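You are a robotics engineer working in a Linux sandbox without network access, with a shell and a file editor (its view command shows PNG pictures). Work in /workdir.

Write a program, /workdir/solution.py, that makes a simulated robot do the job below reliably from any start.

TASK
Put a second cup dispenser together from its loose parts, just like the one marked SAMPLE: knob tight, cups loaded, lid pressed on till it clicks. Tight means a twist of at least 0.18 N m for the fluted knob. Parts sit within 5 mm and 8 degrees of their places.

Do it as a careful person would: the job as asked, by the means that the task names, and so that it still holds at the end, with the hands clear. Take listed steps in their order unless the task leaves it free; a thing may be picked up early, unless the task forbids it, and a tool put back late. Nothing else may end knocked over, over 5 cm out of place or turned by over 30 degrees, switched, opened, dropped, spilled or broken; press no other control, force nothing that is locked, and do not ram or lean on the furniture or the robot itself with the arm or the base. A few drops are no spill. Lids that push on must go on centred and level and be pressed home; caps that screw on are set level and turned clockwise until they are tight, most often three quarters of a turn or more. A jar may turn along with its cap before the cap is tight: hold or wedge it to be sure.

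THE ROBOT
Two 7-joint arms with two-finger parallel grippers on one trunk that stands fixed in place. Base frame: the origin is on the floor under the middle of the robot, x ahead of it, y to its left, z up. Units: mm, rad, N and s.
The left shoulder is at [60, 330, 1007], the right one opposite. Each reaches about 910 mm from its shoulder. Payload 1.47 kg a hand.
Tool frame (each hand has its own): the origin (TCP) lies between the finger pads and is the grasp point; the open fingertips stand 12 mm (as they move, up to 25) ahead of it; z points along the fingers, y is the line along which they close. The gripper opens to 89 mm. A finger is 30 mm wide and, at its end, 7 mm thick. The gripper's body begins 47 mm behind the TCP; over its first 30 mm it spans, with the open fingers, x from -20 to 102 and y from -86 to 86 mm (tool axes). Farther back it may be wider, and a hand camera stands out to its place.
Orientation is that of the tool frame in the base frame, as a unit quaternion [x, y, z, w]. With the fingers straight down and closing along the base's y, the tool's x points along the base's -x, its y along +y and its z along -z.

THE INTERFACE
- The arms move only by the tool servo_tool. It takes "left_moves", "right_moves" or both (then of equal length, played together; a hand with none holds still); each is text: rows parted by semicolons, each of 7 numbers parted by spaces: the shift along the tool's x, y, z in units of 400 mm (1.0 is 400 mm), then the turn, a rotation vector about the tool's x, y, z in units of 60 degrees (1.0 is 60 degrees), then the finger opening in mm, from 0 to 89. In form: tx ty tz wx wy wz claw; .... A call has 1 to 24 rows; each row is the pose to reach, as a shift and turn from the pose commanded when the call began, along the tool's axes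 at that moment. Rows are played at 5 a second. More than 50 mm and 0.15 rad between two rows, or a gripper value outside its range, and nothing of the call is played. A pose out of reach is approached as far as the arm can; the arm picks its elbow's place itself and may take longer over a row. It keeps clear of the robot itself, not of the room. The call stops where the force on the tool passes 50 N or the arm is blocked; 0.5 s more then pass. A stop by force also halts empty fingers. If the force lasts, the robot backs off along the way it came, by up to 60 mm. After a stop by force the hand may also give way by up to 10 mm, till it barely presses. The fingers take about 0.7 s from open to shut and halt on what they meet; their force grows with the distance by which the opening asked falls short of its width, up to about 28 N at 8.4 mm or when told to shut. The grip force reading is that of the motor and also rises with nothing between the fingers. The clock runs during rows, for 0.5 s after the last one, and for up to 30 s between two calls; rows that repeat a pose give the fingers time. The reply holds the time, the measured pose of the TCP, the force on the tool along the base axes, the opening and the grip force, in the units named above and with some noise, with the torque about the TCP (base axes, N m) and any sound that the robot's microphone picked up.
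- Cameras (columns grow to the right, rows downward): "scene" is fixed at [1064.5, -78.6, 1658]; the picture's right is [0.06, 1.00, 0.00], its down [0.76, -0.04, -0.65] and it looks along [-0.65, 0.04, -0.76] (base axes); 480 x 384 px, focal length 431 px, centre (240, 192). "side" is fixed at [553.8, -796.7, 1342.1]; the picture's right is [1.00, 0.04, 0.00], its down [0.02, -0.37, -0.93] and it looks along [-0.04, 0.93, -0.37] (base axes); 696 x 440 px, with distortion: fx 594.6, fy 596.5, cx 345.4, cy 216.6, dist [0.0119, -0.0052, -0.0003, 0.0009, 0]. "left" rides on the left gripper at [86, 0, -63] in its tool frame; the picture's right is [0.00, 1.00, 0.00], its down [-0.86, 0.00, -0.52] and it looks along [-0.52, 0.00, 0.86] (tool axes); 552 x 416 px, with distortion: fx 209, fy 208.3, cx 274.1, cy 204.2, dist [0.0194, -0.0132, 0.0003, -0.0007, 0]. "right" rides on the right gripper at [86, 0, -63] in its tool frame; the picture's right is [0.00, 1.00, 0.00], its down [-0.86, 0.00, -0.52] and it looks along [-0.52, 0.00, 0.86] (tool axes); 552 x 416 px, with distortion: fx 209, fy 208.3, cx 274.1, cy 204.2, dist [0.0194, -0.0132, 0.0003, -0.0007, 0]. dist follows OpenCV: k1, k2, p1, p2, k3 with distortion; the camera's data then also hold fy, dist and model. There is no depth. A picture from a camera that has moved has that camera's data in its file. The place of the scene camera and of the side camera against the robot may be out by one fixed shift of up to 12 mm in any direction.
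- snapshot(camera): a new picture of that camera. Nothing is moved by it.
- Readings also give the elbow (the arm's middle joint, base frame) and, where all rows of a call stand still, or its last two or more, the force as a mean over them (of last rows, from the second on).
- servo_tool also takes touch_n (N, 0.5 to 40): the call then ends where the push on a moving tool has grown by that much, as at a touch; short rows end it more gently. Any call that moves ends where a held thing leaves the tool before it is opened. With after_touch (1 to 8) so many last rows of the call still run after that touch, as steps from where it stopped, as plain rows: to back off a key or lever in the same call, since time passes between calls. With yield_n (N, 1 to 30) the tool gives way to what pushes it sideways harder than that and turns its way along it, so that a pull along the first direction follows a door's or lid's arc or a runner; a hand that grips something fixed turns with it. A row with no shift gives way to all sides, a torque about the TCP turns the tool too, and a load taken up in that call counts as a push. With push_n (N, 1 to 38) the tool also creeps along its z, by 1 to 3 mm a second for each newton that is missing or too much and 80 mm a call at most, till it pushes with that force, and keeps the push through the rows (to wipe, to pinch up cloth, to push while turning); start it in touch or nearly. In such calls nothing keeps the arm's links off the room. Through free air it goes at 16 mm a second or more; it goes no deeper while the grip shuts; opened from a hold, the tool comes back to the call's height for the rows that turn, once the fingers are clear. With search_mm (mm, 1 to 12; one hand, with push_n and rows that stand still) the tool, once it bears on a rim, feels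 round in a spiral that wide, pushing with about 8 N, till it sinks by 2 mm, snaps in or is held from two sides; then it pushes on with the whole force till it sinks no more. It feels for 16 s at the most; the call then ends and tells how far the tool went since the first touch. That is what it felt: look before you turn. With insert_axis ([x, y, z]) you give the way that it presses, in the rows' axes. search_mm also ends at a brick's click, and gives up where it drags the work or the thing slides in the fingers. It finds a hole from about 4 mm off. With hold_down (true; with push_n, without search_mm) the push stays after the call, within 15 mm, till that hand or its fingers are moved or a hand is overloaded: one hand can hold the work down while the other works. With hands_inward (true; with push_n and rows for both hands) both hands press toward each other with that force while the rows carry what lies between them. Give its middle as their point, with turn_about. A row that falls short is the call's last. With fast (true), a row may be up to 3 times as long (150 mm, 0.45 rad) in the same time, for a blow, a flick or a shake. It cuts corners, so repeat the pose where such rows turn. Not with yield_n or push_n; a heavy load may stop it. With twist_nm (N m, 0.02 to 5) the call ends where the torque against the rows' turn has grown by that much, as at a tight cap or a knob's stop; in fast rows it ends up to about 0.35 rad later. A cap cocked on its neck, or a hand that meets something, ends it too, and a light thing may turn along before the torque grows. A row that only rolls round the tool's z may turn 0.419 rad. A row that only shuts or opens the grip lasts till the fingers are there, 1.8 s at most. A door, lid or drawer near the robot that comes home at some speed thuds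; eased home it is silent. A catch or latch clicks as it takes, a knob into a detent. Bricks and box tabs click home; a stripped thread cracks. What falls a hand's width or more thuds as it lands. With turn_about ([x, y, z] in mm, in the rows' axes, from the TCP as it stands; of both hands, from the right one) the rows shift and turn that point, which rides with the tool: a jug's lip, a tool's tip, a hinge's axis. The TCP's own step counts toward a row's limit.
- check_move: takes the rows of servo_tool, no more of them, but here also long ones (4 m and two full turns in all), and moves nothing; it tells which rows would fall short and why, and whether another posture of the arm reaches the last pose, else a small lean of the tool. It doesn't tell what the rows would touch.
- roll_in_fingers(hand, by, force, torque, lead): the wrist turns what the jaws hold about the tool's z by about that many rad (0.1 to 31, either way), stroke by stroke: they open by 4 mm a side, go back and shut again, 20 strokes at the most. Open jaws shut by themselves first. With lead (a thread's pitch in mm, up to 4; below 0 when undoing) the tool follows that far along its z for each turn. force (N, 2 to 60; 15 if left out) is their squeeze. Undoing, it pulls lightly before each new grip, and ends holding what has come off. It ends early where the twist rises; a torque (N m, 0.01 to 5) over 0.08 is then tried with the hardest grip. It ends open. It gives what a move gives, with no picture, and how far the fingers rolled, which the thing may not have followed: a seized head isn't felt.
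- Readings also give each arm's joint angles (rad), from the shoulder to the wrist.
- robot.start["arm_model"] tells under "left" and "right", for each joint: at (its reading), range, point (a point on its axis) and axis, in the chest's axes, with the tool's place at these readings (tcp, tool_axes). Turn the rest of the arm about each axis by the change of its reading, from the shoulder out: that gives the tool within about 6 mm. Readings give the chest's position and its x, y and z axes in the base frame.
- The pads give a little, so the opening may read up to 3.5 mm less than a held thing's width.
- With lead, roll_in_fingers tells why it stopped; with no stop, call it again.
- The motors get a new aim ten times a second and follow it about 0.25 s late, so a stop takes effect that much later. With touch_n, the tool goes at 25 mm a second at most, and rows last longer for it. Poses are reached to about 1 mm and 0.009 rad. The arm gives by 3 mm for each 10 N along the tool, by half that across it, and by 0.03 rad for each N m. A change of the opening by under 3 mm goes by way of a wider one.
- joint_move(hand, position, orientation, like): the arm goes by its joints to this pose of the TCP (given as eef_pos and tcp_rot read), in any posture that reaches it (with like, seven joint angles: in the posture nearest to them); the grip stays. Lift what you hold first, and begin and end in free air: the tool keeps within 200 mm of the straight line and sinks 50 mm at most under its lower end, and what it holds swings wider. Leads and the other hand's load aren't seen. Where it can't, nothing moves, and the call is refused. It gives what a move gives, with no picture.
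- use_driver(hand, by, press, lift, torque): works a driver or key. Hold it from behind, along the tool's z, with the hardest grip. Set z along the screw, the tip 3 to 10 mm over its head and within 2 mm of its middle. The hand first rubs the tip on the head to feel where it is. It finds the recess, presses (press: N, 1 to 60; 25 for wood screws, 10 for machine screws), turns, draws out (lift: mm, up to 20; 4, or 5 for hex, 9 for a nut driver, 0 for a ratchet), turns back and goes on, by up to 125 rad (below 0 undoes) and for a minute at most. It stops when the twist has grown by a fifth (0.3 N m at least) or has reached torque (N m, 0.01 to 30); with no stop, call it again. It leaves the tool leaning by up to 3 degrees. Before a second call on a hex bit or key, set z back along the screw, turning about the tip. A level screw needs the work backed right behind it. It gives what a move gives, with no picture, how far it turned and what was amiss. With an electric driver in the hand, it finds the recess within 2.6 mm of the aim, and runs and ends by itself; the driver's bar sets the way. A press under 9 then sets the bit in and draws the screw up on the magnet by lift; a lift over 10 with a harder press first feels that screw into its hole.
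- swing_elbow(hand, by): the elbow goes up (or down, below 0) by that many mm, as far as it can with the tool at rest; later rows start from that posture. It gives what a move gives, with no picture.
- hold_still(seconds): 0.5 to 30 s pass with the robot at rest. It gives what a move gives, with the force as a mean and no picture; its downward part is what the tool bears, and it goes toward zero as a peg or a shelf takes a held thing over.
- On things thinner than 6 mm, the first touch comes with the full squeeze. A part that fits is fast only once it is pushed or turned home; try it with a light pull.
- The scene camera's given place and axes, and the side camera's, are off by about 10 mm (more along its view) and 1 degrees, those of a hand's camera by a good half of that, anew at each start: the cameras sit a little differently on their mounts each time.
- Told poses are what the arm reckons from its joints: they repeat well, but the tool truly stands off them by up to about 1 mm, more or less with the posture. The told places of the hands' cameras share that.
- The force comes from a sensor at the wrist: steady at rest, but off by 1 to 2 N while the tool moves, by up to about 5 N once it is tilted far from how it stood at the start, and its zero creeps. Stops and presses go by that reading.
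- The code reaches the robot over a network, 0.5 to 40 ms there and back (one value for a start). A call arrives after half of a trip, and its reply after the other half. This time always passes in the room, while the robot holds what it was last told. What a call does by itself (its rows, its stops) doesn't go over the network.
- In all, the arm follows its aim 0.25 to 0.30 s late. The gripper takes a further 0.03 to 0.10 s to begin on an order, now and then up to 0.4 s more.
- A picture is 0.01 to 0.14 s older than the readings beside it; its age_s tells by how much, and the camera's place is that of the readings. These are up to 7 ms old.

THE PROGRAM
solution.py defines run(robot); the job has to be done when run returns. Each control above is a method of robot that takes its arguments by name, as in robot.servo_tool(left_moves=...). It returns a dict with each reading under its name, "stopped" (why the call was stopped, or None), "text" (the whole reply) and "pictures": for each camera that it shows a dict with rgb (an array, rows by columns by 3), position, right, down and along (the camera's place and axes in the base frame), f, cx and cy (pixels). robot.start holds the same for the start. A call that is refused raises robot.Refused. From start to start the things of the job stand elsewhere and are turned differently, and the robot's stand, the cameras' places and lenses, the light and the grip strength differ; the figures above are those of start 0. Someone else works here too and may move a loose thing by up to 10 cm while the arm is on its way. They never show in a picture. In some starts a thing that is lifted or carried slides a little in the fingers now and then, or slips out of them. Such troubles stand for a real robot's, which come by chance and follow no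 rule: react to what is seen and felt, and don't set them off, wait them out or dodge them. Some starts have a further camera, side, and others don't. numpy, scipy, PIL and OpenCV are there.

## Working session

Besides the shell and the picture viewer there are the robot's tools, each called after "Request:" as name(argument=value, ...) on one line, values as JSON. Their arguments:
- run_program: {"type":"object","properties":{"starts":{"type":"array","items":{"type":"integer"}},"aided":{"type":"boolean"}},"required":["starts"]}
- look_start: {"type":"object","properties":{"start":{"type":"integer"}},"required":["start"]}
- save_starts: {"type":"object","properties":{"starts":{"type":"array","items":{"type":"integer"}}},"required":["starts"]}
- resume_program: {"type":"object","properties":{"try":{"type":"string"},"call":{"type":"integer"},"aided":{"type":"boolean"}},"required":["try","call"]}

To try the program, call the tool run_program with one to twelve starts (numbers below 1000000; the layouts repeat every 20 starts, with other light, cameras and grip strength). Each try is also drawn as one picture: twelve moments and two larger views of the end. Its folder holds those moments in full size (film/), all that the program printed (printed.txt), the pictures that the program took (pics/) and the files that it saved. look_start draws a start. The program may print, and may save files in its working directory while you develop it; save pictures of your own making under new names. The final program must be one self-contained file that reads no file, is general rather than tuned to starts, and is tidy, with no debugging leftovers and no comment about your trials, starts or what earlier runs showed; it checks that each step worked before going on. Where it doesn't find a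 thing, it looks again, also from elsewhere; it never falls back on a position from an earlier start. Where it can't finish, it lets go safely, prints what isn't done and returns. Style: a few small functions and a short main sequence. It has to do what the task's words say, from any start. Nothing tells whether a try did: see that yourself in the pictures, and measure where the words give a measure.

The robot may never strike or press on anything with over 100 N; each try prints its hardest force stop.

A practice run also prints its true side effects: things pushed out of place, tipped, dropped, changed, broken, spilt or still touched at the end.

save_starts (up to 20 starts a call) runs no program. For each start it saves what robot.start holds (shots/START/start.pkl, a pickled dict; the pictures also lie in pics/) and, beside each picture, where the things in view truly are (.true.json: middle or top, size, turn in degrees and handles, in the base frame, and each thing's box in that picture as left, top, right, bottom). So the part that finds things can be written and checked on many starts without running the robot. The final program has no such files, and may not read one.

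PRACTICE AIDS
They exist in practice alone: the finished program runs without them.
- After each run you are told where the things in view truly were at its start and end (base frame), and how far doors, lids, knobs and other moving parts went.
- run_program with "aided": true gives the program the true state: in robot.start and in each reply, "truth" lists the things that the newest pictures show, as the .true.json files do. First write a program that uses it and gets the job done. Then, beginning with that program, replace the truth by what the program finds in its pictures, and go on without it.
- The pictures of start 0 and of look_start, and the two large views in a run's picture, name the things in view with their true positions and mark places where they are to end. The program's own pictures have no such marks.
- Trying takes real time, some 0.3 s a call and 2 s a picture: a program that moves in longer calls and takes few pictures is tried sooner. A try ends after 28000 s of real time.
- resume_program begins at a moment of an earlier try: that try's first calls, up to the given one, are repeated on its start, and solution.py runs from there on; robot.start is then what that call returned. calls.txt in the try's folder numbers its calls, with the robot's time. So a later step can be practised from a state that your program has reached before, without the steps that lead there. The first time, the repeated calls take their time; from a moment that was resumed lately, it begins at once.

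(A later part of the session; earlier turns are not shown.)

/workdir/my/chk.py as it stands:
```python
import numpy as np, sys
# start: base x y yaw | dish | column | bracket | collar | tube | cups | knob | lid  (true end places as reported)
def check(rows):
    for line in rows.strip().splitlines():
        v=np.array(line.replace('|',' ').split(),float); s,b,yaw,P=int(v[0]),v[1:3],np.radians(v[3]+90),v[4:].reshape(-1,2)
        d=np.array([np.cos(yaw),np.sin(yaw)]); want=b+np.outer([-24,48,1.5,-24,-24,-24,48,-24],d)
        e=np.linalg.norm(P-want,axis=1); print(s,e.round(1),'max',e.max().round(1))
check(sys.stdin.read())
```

View /workdir/my/ends_021.png

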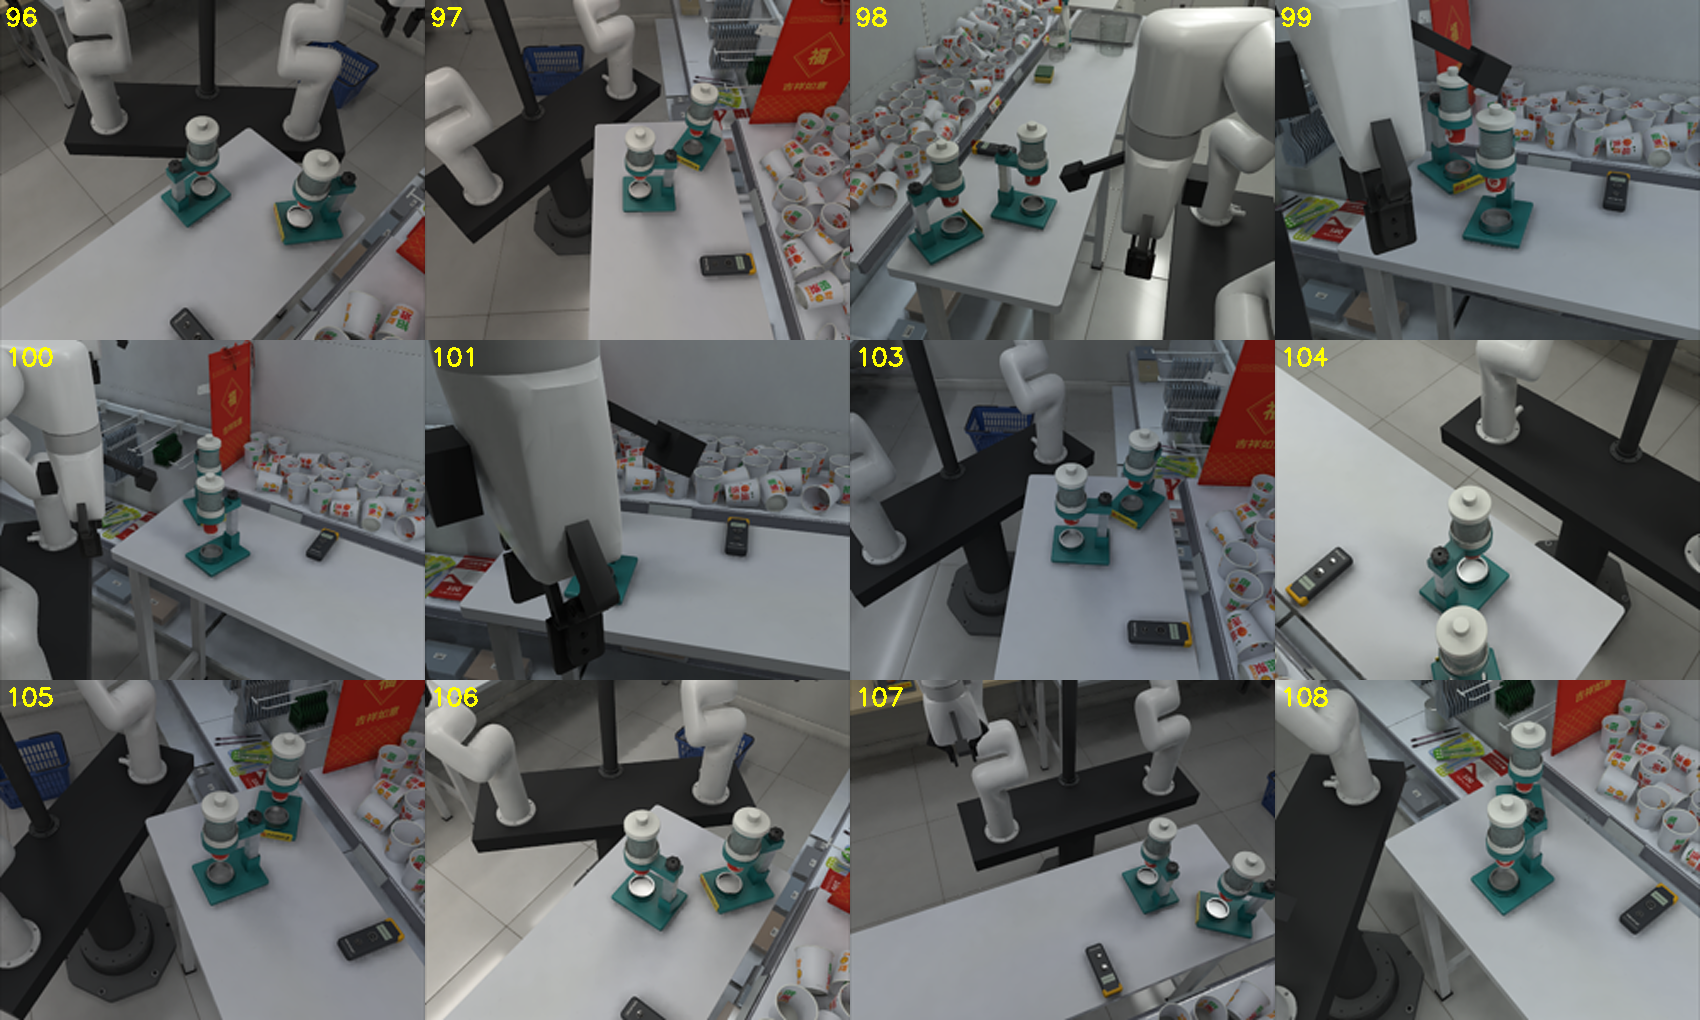

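Request:
run_program(starts=[109,110,111,112,113,114,115,116,117,119,120,142])

```text
start 109: the program ran to its end; ended at 552 s after 282 calls; force stops 0; side effects: none; picture: runs/022_start109/film.png
truly, at the start (base frame, mm): dispenser base middle [573.0, 64.0, 930.0], turned -45.0 degrees; drip dish middle [632.0, -120.0, 909.0], turned -44.0 degrees; square column middle [653.0, -19.0, 981.0], turned -39.0 degrees; ring bracket middle [724.0, -149.0, 912.0], turned -44.0 degrees; collar middle [405.0, 122.0, 917.0], turned -68.0 degrees; clear tube middle [744.0, 40.0, 937.0], turned -177.0 degrees; cup stack middle [450.0, 25.0, 968.0], turned -138.0 degrees; fluted knob middle [536.0, -64.0, 908.0], turned 58.0 degrees; dispenser lid middle [701.0, 181.0, 915.0], turned -58.0 degrees; sample cup dispenser middle [573.0, 268.0, 1031.0], turned 10.0 degrees
truly, at the end (base frame, mm): dispenser base middle [573.0, 64.0, 930.0], turned -45.0 degrees; drip dish middle [556.0, 47.0, 925.0], turned 16.0 degrees; square column middle [607.0, 98.0, 997.0], turned -45.0 degrees; ring bracket middle [573.0, 65.0, 1055.0], turned -45.0 degrees; collar middle [555.0, 47.0, 1060.0], turned -38.0 degrees; clear tube middle [554.0, 47.0, 1102.0], turned -174.0 degrees; cup stack middle [555.0, 47.0, 1066.0], turned -137.0 degrees; fluted knob middle [606.0, 97.0, 1075.0], turned 47.0 degrees; dispenser lid middle [554.0, 47.0, 1147.0], turned -119.0 degrees; sample cup dispenser middle [573.0, 268.0, 1031.0], turned 10.0 degrees
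truly, parts that move: scanner power key slides from 0 (shut) to 2 (open) mm: -0 at the start, -0 to -0 on the way, -0 at the end; scan key slides from 0 (shut) to 2 (open) mm: -0 at the start, -0 to -0 on the way, -0 at the end; blank ticket holder slides from 0 (shut) to 1533 (open) mm: 0 at the start, 0 to 0 on the way, 0 at the end
The dispenser is assembled.

start 110: the program ran to its end; ended at 559 s after 281 calls; force stops 0; side effects: none; picture: runs/022_start110/film.png
truly, at the start (base frame, mm): dispenser base middle [502.0, -7.0, 930.0], turned -45.0 degrees; drip dish middle [327.0, 22.0, 909.0], turned 102.0 degrees; square column middle [642.0, -41.0, 981.0], turned -37.0 degrees; ring bracket middle [552.0, -184.0, 912.0], turned -34.0 degrees; collar middle [415.0, 70.0, 917.0], turned -32.0 degrees; clear tube middle [679.0, 38.0, 937.0], turned -93.0 degrees; cup stack middle [400.0, -119.0, 968.0], turned -88.0 degrees; fluted knob middle [345.0, 140.0, 908.0], turned 53.0 degrees; dispenser lid middle [587.0, 85.0, 915.0], turned -45.0 degrees; sample cup dispenser middle [502.0, 197.0, 1031.0], turned 10.0 degrees; flat gift bag middle [649.0, 490.0, 1108.0], turned -45.0 degrees; gift bag cord middle [644.0, 485.0, 1276.0]
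truly, at the end (base frame, mm): dispenser base middle [502.0, -7.0, 930.0], turned -45.0 degrees; drip dish middle [485.0, -23.0, 925.0], turned 73.0 degrees; square column middle [536.0, 27.0, 997.0], turned -45.0 degrees; ring bracket middle [503.0, -6.0, 1055.0], turned -45.0 degrees; collar middle [485.0, -24.0, 1060.0], turned -16.0 degrees; clear tube middle [484.0, -25.0, 1102.0], turned -88.0 degrees; cup stack middle [485.0, -24.0, 1066.0], turned -87.0 degrees; fluted knob middle [536.0, 26.0, 1075.0], turned 89.0 degrees; dispenser lid middle [484.0, -25.0, 1147.0], turned -47.0 degrees; gift bag cord middle [644.0, 485.0, 1276.0]; sample cup dispenser middle [502.0, 197.0, 1031.0], turned 10.0 degrees; flat gift bag middle [649.0, 490.0, 1108.0], turned -45.0 degrees
truly, parts that move: scanner power key slides from 0 (shut) to 2 (open) mm: -0 at the start, -0 to -0 on the way, -0 at the end; blank ticket holder slides from 0 (shut) to 1533 (open) mm: 0 at the start, 0 to 0 on the way, 0 at the end; scan key slides from 0 (shut) to 2 (open) mm: -0 at the start, -0 to -0 on the way, -0 at the end
The dispenser is assembled.

start 111: the program ran to its end; ended at 603 s after 299 calls; force stops 0; side effects: none; picture: runs/022_start111/film.png
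truly, at the start (base frame, mm): dispenser base middle [438.0, -38.0, 930.0], turned 3.0 degrees; drip dish middle [411.0, 137.0, 909.0], turned 89.0 degrees; square column middle [445.0, -155.0, 981.0], turned -122.0 degrees; ring bracket middle [453.0, -286.0, 912.0], turned 115.0 degrees; collar middle [501.0, 131.0, 917.0], turned -95.0 degrees; clear tube middle [570.0, -174.0, 937.0], turned -4.0 degrees; cup stack middle [651.0, -179.0, 968.0], turned -156.0 degrees; fluted knob middle [400.0, 70.0, 908.0], turned -85.0 degrees; dispenser lid middle [575.0, -63.0, 915.0], turned -70.0 degrees; sample cup dispenser middle [644.0, 84.0, 1031.0], turned -35.0 degrees; scanner power key middle [635.0, -280.0, 924.0], slid to -0.0 (shut 0.0, open 2.0)
truly, at the end (base frame, mm): dispenser base middle [439.0, -38.0, 930.0], turned 4.0 degrees; drip dish middle [440.0, -61.0, 925.0], turned 94.0 degrees; square column middle [436.0, 10.0, 997.0], turned -86.0 degrees; ring bracket middle [438.0, -37.0, 1055.0], turned 3.0 degrees; collar middle [440.0, -63.0, 1060.0], turned -138.0 degrees; clear tube middle [439.0, -63.0, 1102.0], turned 16.0 degrees; cup stack middle [439.0, -63.0, 1066.0], turned -133.0 degrees; fluted knob middle [436.0, 10.0, 1075.0], turned 15.0 degrees; dispenser lid middle [439.0, -63.0, 1147.0], turned -142.0 degrees
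truly, parts that move: scanner power key slides from 0 (shut) to 2 (open) mm: -0 at the start, -0 to -0 on the way, -0 at the end; scan key slides from 0 (shut) to 2 (open) mm: -0 at the start, -0 to -0 on the way, -0 at the end; blank ticket holder slides from 0 (shut) to 1533 (open) mm: 0 at the start, 0 to 0 on the way, 0 at the end; single cup ticket holder slides from 0 (shut) to 1045 (open) mm: 0 at the start, 0 to 0 on the way, 0 at the end
Setback: the dish slipped out of the fingers
Setback: the bracket is not where it was
The dispenser is assembled.

start 112: the program ran to its end; ended at 608 s after 309 calls; force stops 0; side effects: none; picture: runs/022_start112/film.png
truly, at the start (base frame, mm): dispenser base middle [521.0, 5.0, 930.0], turned -42.0 degrees; drip dish middle [343.0, 86.0, 909.0], turned 75.0 degrees; square column middle [538.0, -116.0, 981.0], turned -31.0 degrees; ring bracket middle [719.0, -177.0, 912.0], turned 163.0 degrees; collar middle [432.0, 128.0, 917.0], turned -49.0 degrees; clear tube middle [728.0, 82.0, 937.0], turned 136.0 degrees; cup stack middle [676.0, -25.0, 968.0], turned -4.0 degrees; fluted knob middle [582.0, -88.0, 908.0], turned -179.0 degrees; dispenser lid middle [651.0, 124.0, 915.0], turned 147.0 degrees; sample cup dispenser middle [537.0, 233.0, 1031.0], turned 10.0 degrees
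truly, at the end (base frame, mm): dispenser base middle [521.0, 5.0, 930.0], turned -43.0 degrees; drip dish middle [505.0, -12.0, 925.0], turned 79.0 degrees; square column middle [553.0, 40.0, 997.0], turned -43.0 degrees; ring bracket middle [521.0, 6.0, 1055.0], turned -43.0 degrees; collar middle [504.0, -13.0, 1060.0], turned -76.0 degrees; clear tube middle [504.0, -13.0, 1102.0], turned 112.0 degrees; cup stack middle [504.0, -14.0, 1066.0], turned 2.0 degrees; fluted knob middle [553.0, 40.0, 1075.0], turned -169.0 degrees; dispenser lid middle [503.0, -13.0, 1147.0], turned 179.0 degrees; sample cup dispenser middle [537.0, 233.0, 1031.0], turned 10.0 degrees; gift bag cord middle [679.0, 521.0, 1276.0]
truly, parts that move: scanner power key slides from 0 (shut) to 2 (open) mm: -0 at the start, -0 to -0 on the way, -0 at the end; scan key slides from 0 (shut) to 2 (open) mm: -0 at the start, -0 to -0 on the way, -0 at the end; blank ticket holder slides from 0 (shut) to 1533 (open) mm: 0 at the start, 0 to 0 on the way, 0 at the end; single cup ticket holder slides from 0 (shut) to 1045 (open) mm: 0 at the start, 0 to 0 on the way, 0 at the end
The dispenser is assembled.

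start 113: the program ran to its end; ended at 576 s after 291 calls; force stops 0; side effects: none; picture: runs/022_start113/film.png
truly, at the start (base frame, mm): dispenser base middle [501.0, -83.0, 930.0], turned -139.0 degrees; drip dish middle [313.0, 43.0, 909.0], turned -61.0 degrees; square column middle [602.0, -144.0, 981.0], turned -56.0 degrees; ring bracket middle [640.0, -245.0, 912.0], turned 58.0 degrees; collar middle [401.0, 82.0, 917.0], turned -55.0 degrees; clear tube middle [700.0, -25.0, 937.0], turned 109.0 degrees; cup stack middle [720.0, -183.0, 968.0], turned 77.0 degrees; fluted knob middle [616.0, 3.0, 908.0], turned 160.0 degrees; dispenser lid middle [664.0, 80.0, 915.0], turned -114.0 degrees; sample cup dispenser middle [538.0, 162.0, 1031.0], turned 10.0 degrees
truly, at the end (base frame, mm): dispenser base middle [501.0, -83.0, 930.0], turned -139.0 degrees; drip dish middle [485.0, -64.0, 925.0], turned -80.0 degrees; square column middle [532.0, -119.0, 997.0], turned -49.0 degrees; ring bracket middle [502.0, -83.0, 1055.0], turned -140.0 degrees; collar middle [485.0, -64.0, 1060.0], turned -61.0 degrees; clear tube middle [485.0, -64.0, 1102.0], turned 92.0 degrees; cup stack middle [485.0, -64.0, 1066.0], turned 86.0 degrees; fluted knob middle [532.0, -119.0, 1075.0], turned 168.0 degrees; dispenser lid middle [485.0, -64.0, 1147.0], turned -121.0 degrees; gift bag cord middle [679.0, 450.0, 1276.0]
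truly, parts that move: scanner power key slides from 0 (shut) to 2 (open) mm: -0 at the start, -0 to -0 on the way, -0 at the end; scan key slides from 0 (shut) to 2 (open) mm: -0 at the start, -0 to -0 on the way, -0 at the end; blank ticket holder slides from 0 (shut) to 1533 (open) mm: 0 at the start, 0 to 0 on the way, 0 at the end
The dispenser is assembled.

start 114: the program ran to its end; ended at 512 s after 259 calls; force stops 0; side effects: none; picture: runs/022_start114/film.png
truly, at the start (base frame, mm): dispenser base middle [400.0, 40.0, 930.0], turned -90.0 degrees; drip dish middle [304.0, 204.0, 909.0], turned -63.0 degrees; square column middle [453.0, -87.0, 981.0], turned -109.0 degrees; ring bracket middle [314.0, -139.0, 912.0], turned 170.0 degrees; collar middle [404.0, 152.0, 917.0], turned -81.0 degrees; clear tube middle [430.0, -215.0, 937.0], turned 64.0 degrees; cup stack middle [528.0, -106.0, 968.0], turned 64.0 degrees; fluted knob middle [274.0, 89.0, 908.0], turned 44.0 degrees; dispenser lid middle [572.0, 23.0, 915.0], turned -107.0 degrees; sample cup dispenser middle [544.0, 184.0, 1031.0], turned -35.0 degrees; scanner power key middle [535.0, -180.0, 924.0], slid to -0.0 (shut 0.0, open 2.0); scan key middle [567.0, -180.0, 924.0], slid to -0.0 (shut 0.0, open 2.0); pocket scanner middle [566.0, -180.0, 912.0], turned -90.0 degrees
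truly, at the end (base frame, mm): dispenser base middle [400.0, 40.0, 930.0], turned -90.0 degrees; drip dish middle [376.0, 40.0, 925.0], turned -63.0 degrees; square column middle [448.0, 40.0, 997.0], turned -90.0 degrees; ring bracket middle [401.0, 40.0, 1055.0], turned -90.0 degrees; collar middle [376.0, 40.0, 1060.0], turned -68.0 degrees; clear tube middle [376.0, 40.0, 1102.0], turned 61.0 degrees; cup stack middle [376.0, 40.0, 1066.0], turned 81.0 degrees; fluted knob middle [447.0, 40.0, 1075.0], turned 128.0 degrees; dispenser lid middle [375.0, 40.0, 1147.0], turned -135.0 degrees
truly, parts that move: scanner power key slides from 0 (shut) to 2 (open) mm: -0 at the start, -0 to -0 on the way, -0 at the end; scan key slides from 0 (shut) to 2 (open) mm: -0 at the start, -0 to -0 on the way, -0 at the end; blank ticket holder slides from 0 (shut) to 1533 (open) mm: 0 at the start, 0 to 0 on the way, 0 at the end
The dispenser is assembled.

start 115: the program ran to its end; ended at 517 s after 262 calls; force stops 0; side effects: none; picture: runs/022_start115/film.png
truly, at the start (base frame, mm): dispenser base middle [550.0, -10.0, 930.0], turned -90.0 degrees; drip dish middle [454.0, 197.0, 909.0], turned 115.0 degrees; square column middle [527.0, -105.0, 981.0], turned -92.0 degrees; ring bracket middle [523.0, -224.0, 912.0], turned 20.0 degrees; collar middle [546.0, 111.0, 917.0], turned -99.0 degrees; clear tube middle [636.0, -134.0, 937.0], turned -133.0 degrees; cup stack middle [418.0, -106.0, 968.0], turned 65.0 degrees; fluted knob middle [439.0, 73.0, 908.0], turned 68.0 degrees; dispenser lid middle [742.0, -107.0, 915.0], turned -140.0 degrees; sample cup dispenser middle [694.0, 134.0, 1031.0], turned -35.0 degrees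; scanner power key middle [685.0, -230.0, 924.0], slid to -0.0 (shut 0.0, open 2.0)
truly, at the end (base frame, mm): dispenser base middle [550.0, -10.0, 930.0], turned -90.0 degrees; drip dish middle [527.0, -10.0, 925.0], turned 101.0 degrees; square column middle [598.0, -10.0, 997.0], turned -90.0 degrees; ring bracket middle [551.0, -10.0, 1055.0], turned -90.0 degrees; collar middle [525.0, -10.0, 1060.0], turned -100.0 degrees; clear tube middle [525.0, -11.0, 1102.0], turned -117.0 degrees; cup stack middle [524.0, -10.0, 1066.0], turned 66.0 degrees; fluted knob middle [597.0, -10.0, 1075.0], turned 134.0 degrees; dispenser lid middle [525.0, -11.0, 1147.0], turned -138.0 degrees
truly, parts that move: scanner power key slides from 0 (shut) to 2 (open) mm: -0 at the start, -0 to -0 on the way, -0 at the end; scan key slides from 0 (shut) to 2 (open) mm: -0 at the start, -0 to -0 on the way, -0 at the end; blank ticket holder slides from 0 (shut) to 1533 (open) mm: 0 at the start, 0 to 0 on the way, 0 at the end
The dispenser is assembled.

start 116: the program ran to its end; ended at 497 s after 266 calls; force stops 0; side effects: none; picture: runs/022_start116/film.png
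truly, at the start (base frame, mm): dispenser base middle [447.0, 0.0, 930.0], turned -138.0 degrees; drip dish middle [372.0, 167.0, 909.0], turned 140.0 degrees; square column middle [595.0, 6.0, 981.0], turned -62.0 degrees; ring bracket middle [642.0, -109.0, 912.0], turned -127.0 degrees; collar middle [620.0, 142.0, 917.0], turned 43.0 degrees; clear tube middle [557.0, 78.0, 937.0], turned -53.0 degrees; cup stack middle [663.0, 41.0, 968.0], turned -70.0 degrees; fluted knob middle [339.0, 238.0, 908.0], turned 88.0 degrees; dispenser lid middle [285.0, 110.0, 915.0], turned -79.0 degrees; sample cup dispenser middle [502.0, 268.0, 1031.0], turned 10.0 degrees; scanner power key middle [753.0, 4.0, 924.0], slid to -0.0 (shut 0.0, open 2.0)
truly, at the end (base frame, mm): dispenser base middle [447.0, 0.0, 930.0], turned -137.0 degrees; drip dish middle [432.0, 18.0, 925.0], turned 137.0 degrees; square column middle [480.0, -35.0, 997.0], turned -47.0 degrees; ring bracket middle [448.0, 0.0, 1055.0], turned -137.0 degrees; collar middle [431.0, 19.0, 1060.0], turned 12.0 degrees; clear tube middle [431.0, 19.0, 1102.0], turned -55.0 degrees; cup stack middle [430.0, 19.0, 1066.0], turned -57.0 degrees; fluted knob middle [479.0, -35.0, 1075.0], turned 105.0 degrees; dispenser lid middle [430.0, 19.0, 1147.0], turned -95.0 degrees; sample cup dispenser middle [502.0, 268.0, 1031.0], turned 10.0 degrees
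truly, parts that move: scanner power key slides from 0 (shut) to 2 (open) mm: -0 at the start, -0 to -0 on the way, -0 at the end; blank ticket holder slides from 0 (shut) to 1533 (open) mm: 0 at the start, 0 to 0 on the way, 0 at the end; scan key slides from 0 (shut) to 2 (open) mm: -0 at the start, -0 to -0 on the way, -0 at the end
The dispenser is assembled.

start 117: the program ran to its end; ended at 565 s after 291 calls; force stops 0; side effects: none; picture: runs/022_start117/film.png
truly, at the start (base frame, mm): dispenser base middle [540.0, -55.0, 930.0], turned -46.0 degrees; drip dish middle [362.0, 9.0, 909.0], turned -63.0 degrees; square column middle [446.0, -107.0, 981.0], turned -63.0 degrees; ring bracket middle [708.0, -265.0, 912.0], turned -166.0 degrees; collar middle [434.0, 72.0, 917.0], turned -44.0 degrees; clear tube middle [745.0, -10.0, 937.0], turned 43.0 degrees; cup stack middle [670.0, -87.0, 968.0], turned -15.0 degrees; fluted knob middle [622.0, -189.0, 908.0], turned 83.0 degrees; dispenser lid middle [680.0, 58.0, 915.0], turned 67.0 degrees; sample cup dispenser middle [538.0, 162.0, 1031.0], turned 10.0 degrees
truly, at the end (base frame, mm): dispenser base middle [540.0, -55.0, 930.0], turned -46.0 degrees; drip dish middle [523.0, -71.0, 925.0], turned -79.0 degrees; square column middle [574.0, -22.0, 997.0], turned -46.0 degrees; ring bracket middle [541.0, -54.0, 1055.0], turned -46.0 degrees; collar middle [522.0, -72.0, 1060.0], turned -91.0 degrees; clear tube middle [522.0, -72.0, 1102.0], turned 14.0 degrees; cup stack middle [523.0, -72.0, 1066.0], turned -15.0 degrees; fluted knob middle [574.0, -22.0, 1075.0], turned 132.0 degrees; dispenser lid middle [521.0, -72.0, 1147.0], turned 94.0 degrees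; gift bag cord middle [679.0, 450.0, 1276.0]
truly, parts that move: blank ticket holder slides from 0 (shut) to 1533 (open) mm: 0 at the start, 0 to 0 on the way, 0 at the end; scanner power key slides from 0 (shut) to 2 (open) mm: -0 at the start, -0 to -0 on the way, -0 at the end; scan key slides from 0 (shut) to 2 (open) mm: -0 at the start, -0 to -0 on the way, -0 at the end
The dispenser is assembled.

start 119: the program ran to its end; ended at 578 s after 294 calls; force stops 0; side effects: none; picture: runs/022_start119/film.png
truly, at the start (base frame, mm): dispenser base middle [545.0, -49.0, 930.0], turned -43.0 degrees; drip dish middle [433.0, -125.0, 909.0], turned 177.0 degrees; square column middle [549.0, -188.0, 981.0], turned -39.0 degrees; ring bracket middle [650.0, -248.0, 912.0], turned 116.0 degrees; collar middle [358.0, 3.0, 917.0], turned -66.0 degrees; clear tube middle [724.0, -2.0, 937.0], turned -168.0 degrees; cup stack middle [699.0, -124.0, 968.0], turned -147.0 degrees; fluted knob middle [426.0, 40.0, 908.0], turned 130.0 degrees; dispenser lid middle [644.0, 64.0, 915.0], turned -46.0 degrees; sample cup dispenser middle [538.0, 162.0, 1031.0], turned 10.0 degrees
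truly, at the end (base frame, mm): dispenser base middle [544.0, -48.0, 930.0], turned -43.0 degrees; drip dish middle [528.0, -67.0, 925.0], turned 180.0 degrees; square column middle [577.0, -13.0, 997.0], turned -43.0 degrees; ring bracket middle [545.0, -48.0, 1055.0], turned -43.0 degrees; collar middle [528.0, -66.0, 1060.0], turned -77.0 degrees; clear tube middle [527.0, -66.0, 1102.0], turned -164.0 degrees; cup stack middle [528.0, -67.0, 1066.0], turned -133.0 degrees; fluted knob middle [576.0, -13.0, 1075.0], turned 109.0 degrees; dispenser lid middle [527.0, -66.0, 1147.0], turned -132.0 degrees; gift bag cord middle [679.0, 450.0, 1276.0]
truly, parts that move: scanner power key slides from 0 (shut) to 2 (open) mm: -0 at the start, -0 to -0 on the way, -0 at the end; scan key slides from 0 (shut) to 2 (open) mm: -0 at the start, -0 to -0 on the way, -0 at the end; blank ticket holder slides from 0 (shut) to 1533 (open) mm: 0 at the start, 0 to 0 on the way, 0 at the end
The dispenser is assembled.

start 120: the program ran to its end; ended at 583 s after 294 calls; force stops 0; side effects: none; picture: runs/022_start120/film.png
truly, at the start (base frame, mm): dispenser base middle [523.0, -60.0, 930.0], turned -60.0 degrees; drip dish middle [356.0, 94.0, 909.0], turned -151.0 degrees; square column middle [612.0, -109.0, 981.0], turned -45.0 degrees; ring bracket middle [701.0, -227.0, 912.0], turned 63.0 degrees; collar middle [429.0, 33.0, 917.0], turned 65.0 degrees; clear tube middle [745.0, 10.0, 937.0], turned -81.0 degrees; cup stack middle [686.0, -69.0, 968.0], turned 13.0 degrees; fluted knob middle [524.0, -218.0, 908.0], turned -151.0 degrees; dispenser lid middle [644.0, 41.0, 915.0], turned -49.0 degrees; sample cup dispenser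 middle [538.0, 162.0, 1031.0], turned 10.0 degrees; flat gift bag middle [684.0, 455.0, 1108.0], turned -45.0 degrees; gift bag cord middle [679.0, 450.0, 1276.0]
truly, at the end (base frame, mm): dispenser base middle [523.0, -60.0, 930.0], turned -60.0 degrees; drip dish middle [503.0, -72.0, 925.0], turned -125.0 degrees; square column middle [564.0, -37.0, 997.0], turned -60.0 degrees; ring bracket middle [524.0, -60.0, 1055.0], turned -60.0 degrees; collar middle [501.0, -72.0, 1060.0], turned 80.0 degrees; clear tube middle [501.0, -73.0, 1102.0], turned -103.0 degrees; cup stack middle [501.0, -72.0, 1066.0], turned 26.0 degrees; fluted knob middle [564.0, -37.0, 1075.0], turned -99.0 degrees; dispenser lid middle [501.0, -73.0, 1147.0], turned -55.0 degrees; gift bag cord middle [679.0, 450.0, 1276.0]
truly, parts that move: blank ticket holder slides from 0 (shut) to 1533 (open) mm: 0 at the start, 0 to 0 on the way, 0 at the end; scanner power key slides from 0 (shut) to 2 (open) mm: -0 at the start, -0 to -0 on the way, -0 at the end; scan key slides from 0 (shut) to 2 (open) mm: -0 at the start, -0 to -0 on the way, -0 at the end
The dispenser is assembled.

start 142: the program ran to its end; ended at 653 s after 320 calls; force stops 0; side effects: none; picture: runs/022_start142/film.png
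truly, at the start (base frame, mm): dispenser base middle [473.0, -13.0, 930.0], turned 52.0 degrees; drip dish middle [303.0, 30.0, 909.0], turned 70.0 degrees; square column middle [535.0, -123.0, 981.0], turned -33.0 degrees; ring bracket middle [627.0, -174.0, 912.0], turned 72.0 degrees; collar middle [394.0, 107.0, 917.0], turned -129.0 degrees; clear tube middle [695.0, -75.0, 937.0], turned 129.0 degrees; cup stack middle [747.0, 1.0, 968.0], turned -30.0 degrees; fluted knob middle [467.0, -141.0, 908.0], turned -47.0 degrees; dispenser lid middle [678.0, 55.0, 915.0], turned -46.0 degrees; sample cup dispenser middle [538.0, 162.0, 1031.0], turned 10.0 degrees
truly, at the end (base frame, mm): dispenser base middle [473.0, -13.0, 930.0], turned 52.0 degrees; drip dish middle [492.0, -28.0, 925.0], turned 92.0 degrees; square column middle [435.0, 16.0, 997.0], turned -38.0 degrees; ring bracket middle [472.0, -13.0, 1055.0], turned 52.0 degrees; collar middle [492.0, -28.0, 1060.0], turned -152.0 degrees; clear tube middle [492.0, -28.0, 1102.0], turned 59.0 degrees; cup stack middle [492.0, -27.0, 1066.0], turned -66.0 degrees; fluted knob middle [435.0, 16.0, 1075.0], turned -2.0 degrees; dispenser lid middle [492.0, -28.0, 1147.0], turned -11.0 degrees; gift bag cord middle [679.0, 450.0, 1276.0]
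truly, parts that move: scanner power key slides from 0 (shut) to 2 (open) mm: -0 at the start, -0 to -0 on the way, -0 at the end; scan key slides from 0 (shut) to 2 (open) mm: -0 at the start, -0 to -0 on the way, -0 at the end; blank ticket holder slides from 0 (shut) to 1533 (open) mm: 0 at the start, 0 to 0 on the way, 0 at the end
Setback: the tube is not where it was
Setback: the cups slipped out of the fingers
The dispenser is assembled.
```

```bash
cd /workdir && python my/chk.py <<'EOF'
109 573 64 -45|556 47|607 98|573 65|555 47|554 47|555 47|606 97|554 47
110 502 -7 -45|485 -23|536 27|503 -6|485 -24|484 -25|485 -24|536 26|484 -25
111 439 -38 4|440 -61|436 10|438 -37|440 -63|439 -63|439 -63|436 10|439 -63
112 521 5 -43|505 -12|553 40|521 6|504 -13|504 -13|504 -14|553 40|503 -13
113 501 -83 -139|485 -64|532 -119|502 -83|485 -64|485 -64|485 -64|532 -119|485 -64
114 400 40 -90|376 40|448 40|401 40|376 40|376 40|376 40|447 40|375 40
115 550 -10 -90|527 -10|598 -10|551 -10|525 -10|525 -11|524 -10|597 -10|525 -11
116 447 0 -137|432 18|480 -35|448 0|431 19|431 19|430 19|479 -35|430 19
117 540 -55 -46|523 -71|574 -22|541 -54|522 -72|522 -72|523 -72|574 -22|521 -72
119 544 -48 -43|528 -67|577 -13|545 -48|528 -66|527 -66|528 -67|576 -13|527 -66
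120 523 -60 -60|503 -72|564 -37|524 -60|501 -72|501 -73|501 -72|564 -37|501 -73
142 473 -13 52|492 -28|435 16|472 -13|492 -28|492 -28|492 -27|435 16|492 -28
EOF
for d in runs/02[12]_*; do cmp -s $d/solution.py solution.py || echo differs $d; done; grep -H Setback runs/02[12]_*/printed.txt; grep -n "note(\|DEV\|truth\|open(\|pickle" solution.py
python - <<'EOF'
import cv2,glob,numpy as np
ims=[]
for d in sorted(glob.glob('/workdir/runs/022_*'),key=lambda s:int(s.split('start')[1])):
    im=cv2.imread(d+'/film.png')[400:600,960:1280]; im=cv2.resize(im[:,35:285],None,fx=1.7,fy=1.7,interpolation=cv2.INTER_CUBIC)
    cv2.putText(im,d.split('start')[1],(5,25),0,0.8,(0,255,255),2); ims.append(im)
cv2.imwrite('/workdir/my/ends_022.png',np.vstack([np.hstack(ims[i:i+4]) for i in (0,4,8)]))
EOF
```

```text
109 [0.  0.1 1.1 1.  2.  1.  1.3 2. ] max 2.0
110 [1.  0.1 0.1 0.  1.5 0.  0.9 1.5] max 1.5
111 [1.2 0.4 1.  1.3 2.  2.  0.4 2. ] max 2.0
112 [0.7 0.7 1.  0.8 0.8 1.6 0.7 1.7] max 1.7
113 [0.9 0.5 1.1 0.9 0.9 0.9 0.5 0.9] max 1.1
114 [0.  0.  0.5 0.  0.  0.  1.  1. ] max 1.0
115 [1.  0.  0.5 1.  1.4 2.  1.  1.4] max 2.0
116 [1.4 0.3 1.1 1.5 1.5 1.6 0.7 1.6] max 1.6
117 [0.7 0.6 0.1 0.8 0.8 0.4 0.6 1.8] max 1.8
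119 [1.5 0.3 1.1 0.6 0.8 1.5 0.7 0.8] max 1.5
120 [0.8 1.2 0.8 1.2 1.6 1.2 1.2 1.6] max 1.6
142 [0.2 0.6 0.9 0.2 0.2 0.8 0.6 0.2] max 0.9
runs/021_start100/printed.txt:Setback: the cups slipped out of the fingers
runs/021_start101/printed.txt:Setback: the dish is not where it was
runs/021_start105/printed.txt:Setback: the lid is not where it was
runs/021_start107/printed.txt:Setback: the tube is not where it was
runs/021_start96/printed.txt:Setback: the bracket is not where it was
runs/022_start111/printed.txt:Setback: the dish slipped out of the fingers
runs/022_start111/printed.txt:Setback: the bracket is not where it was
runs/022_start142/printed.txt:Setback: the tube is not where it was
runs/022_start142/printed.txt:Setback: the cups slipped out of the fingers
```

View /workdir/my/ends_022.png

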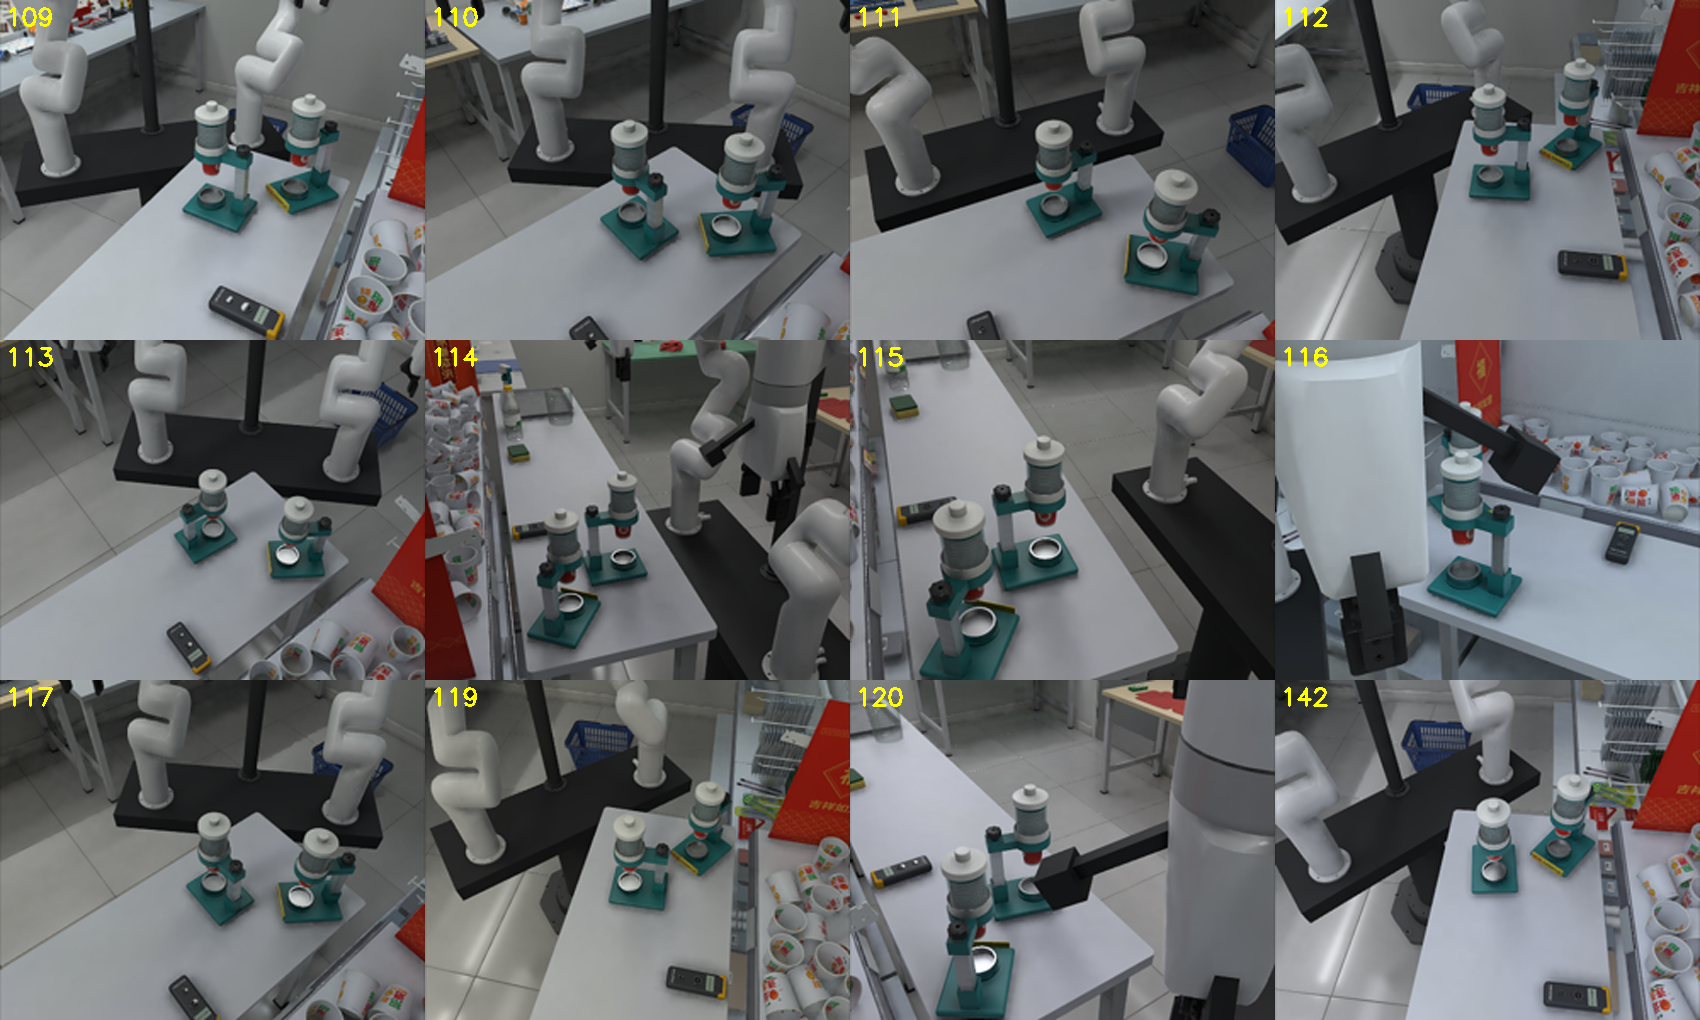

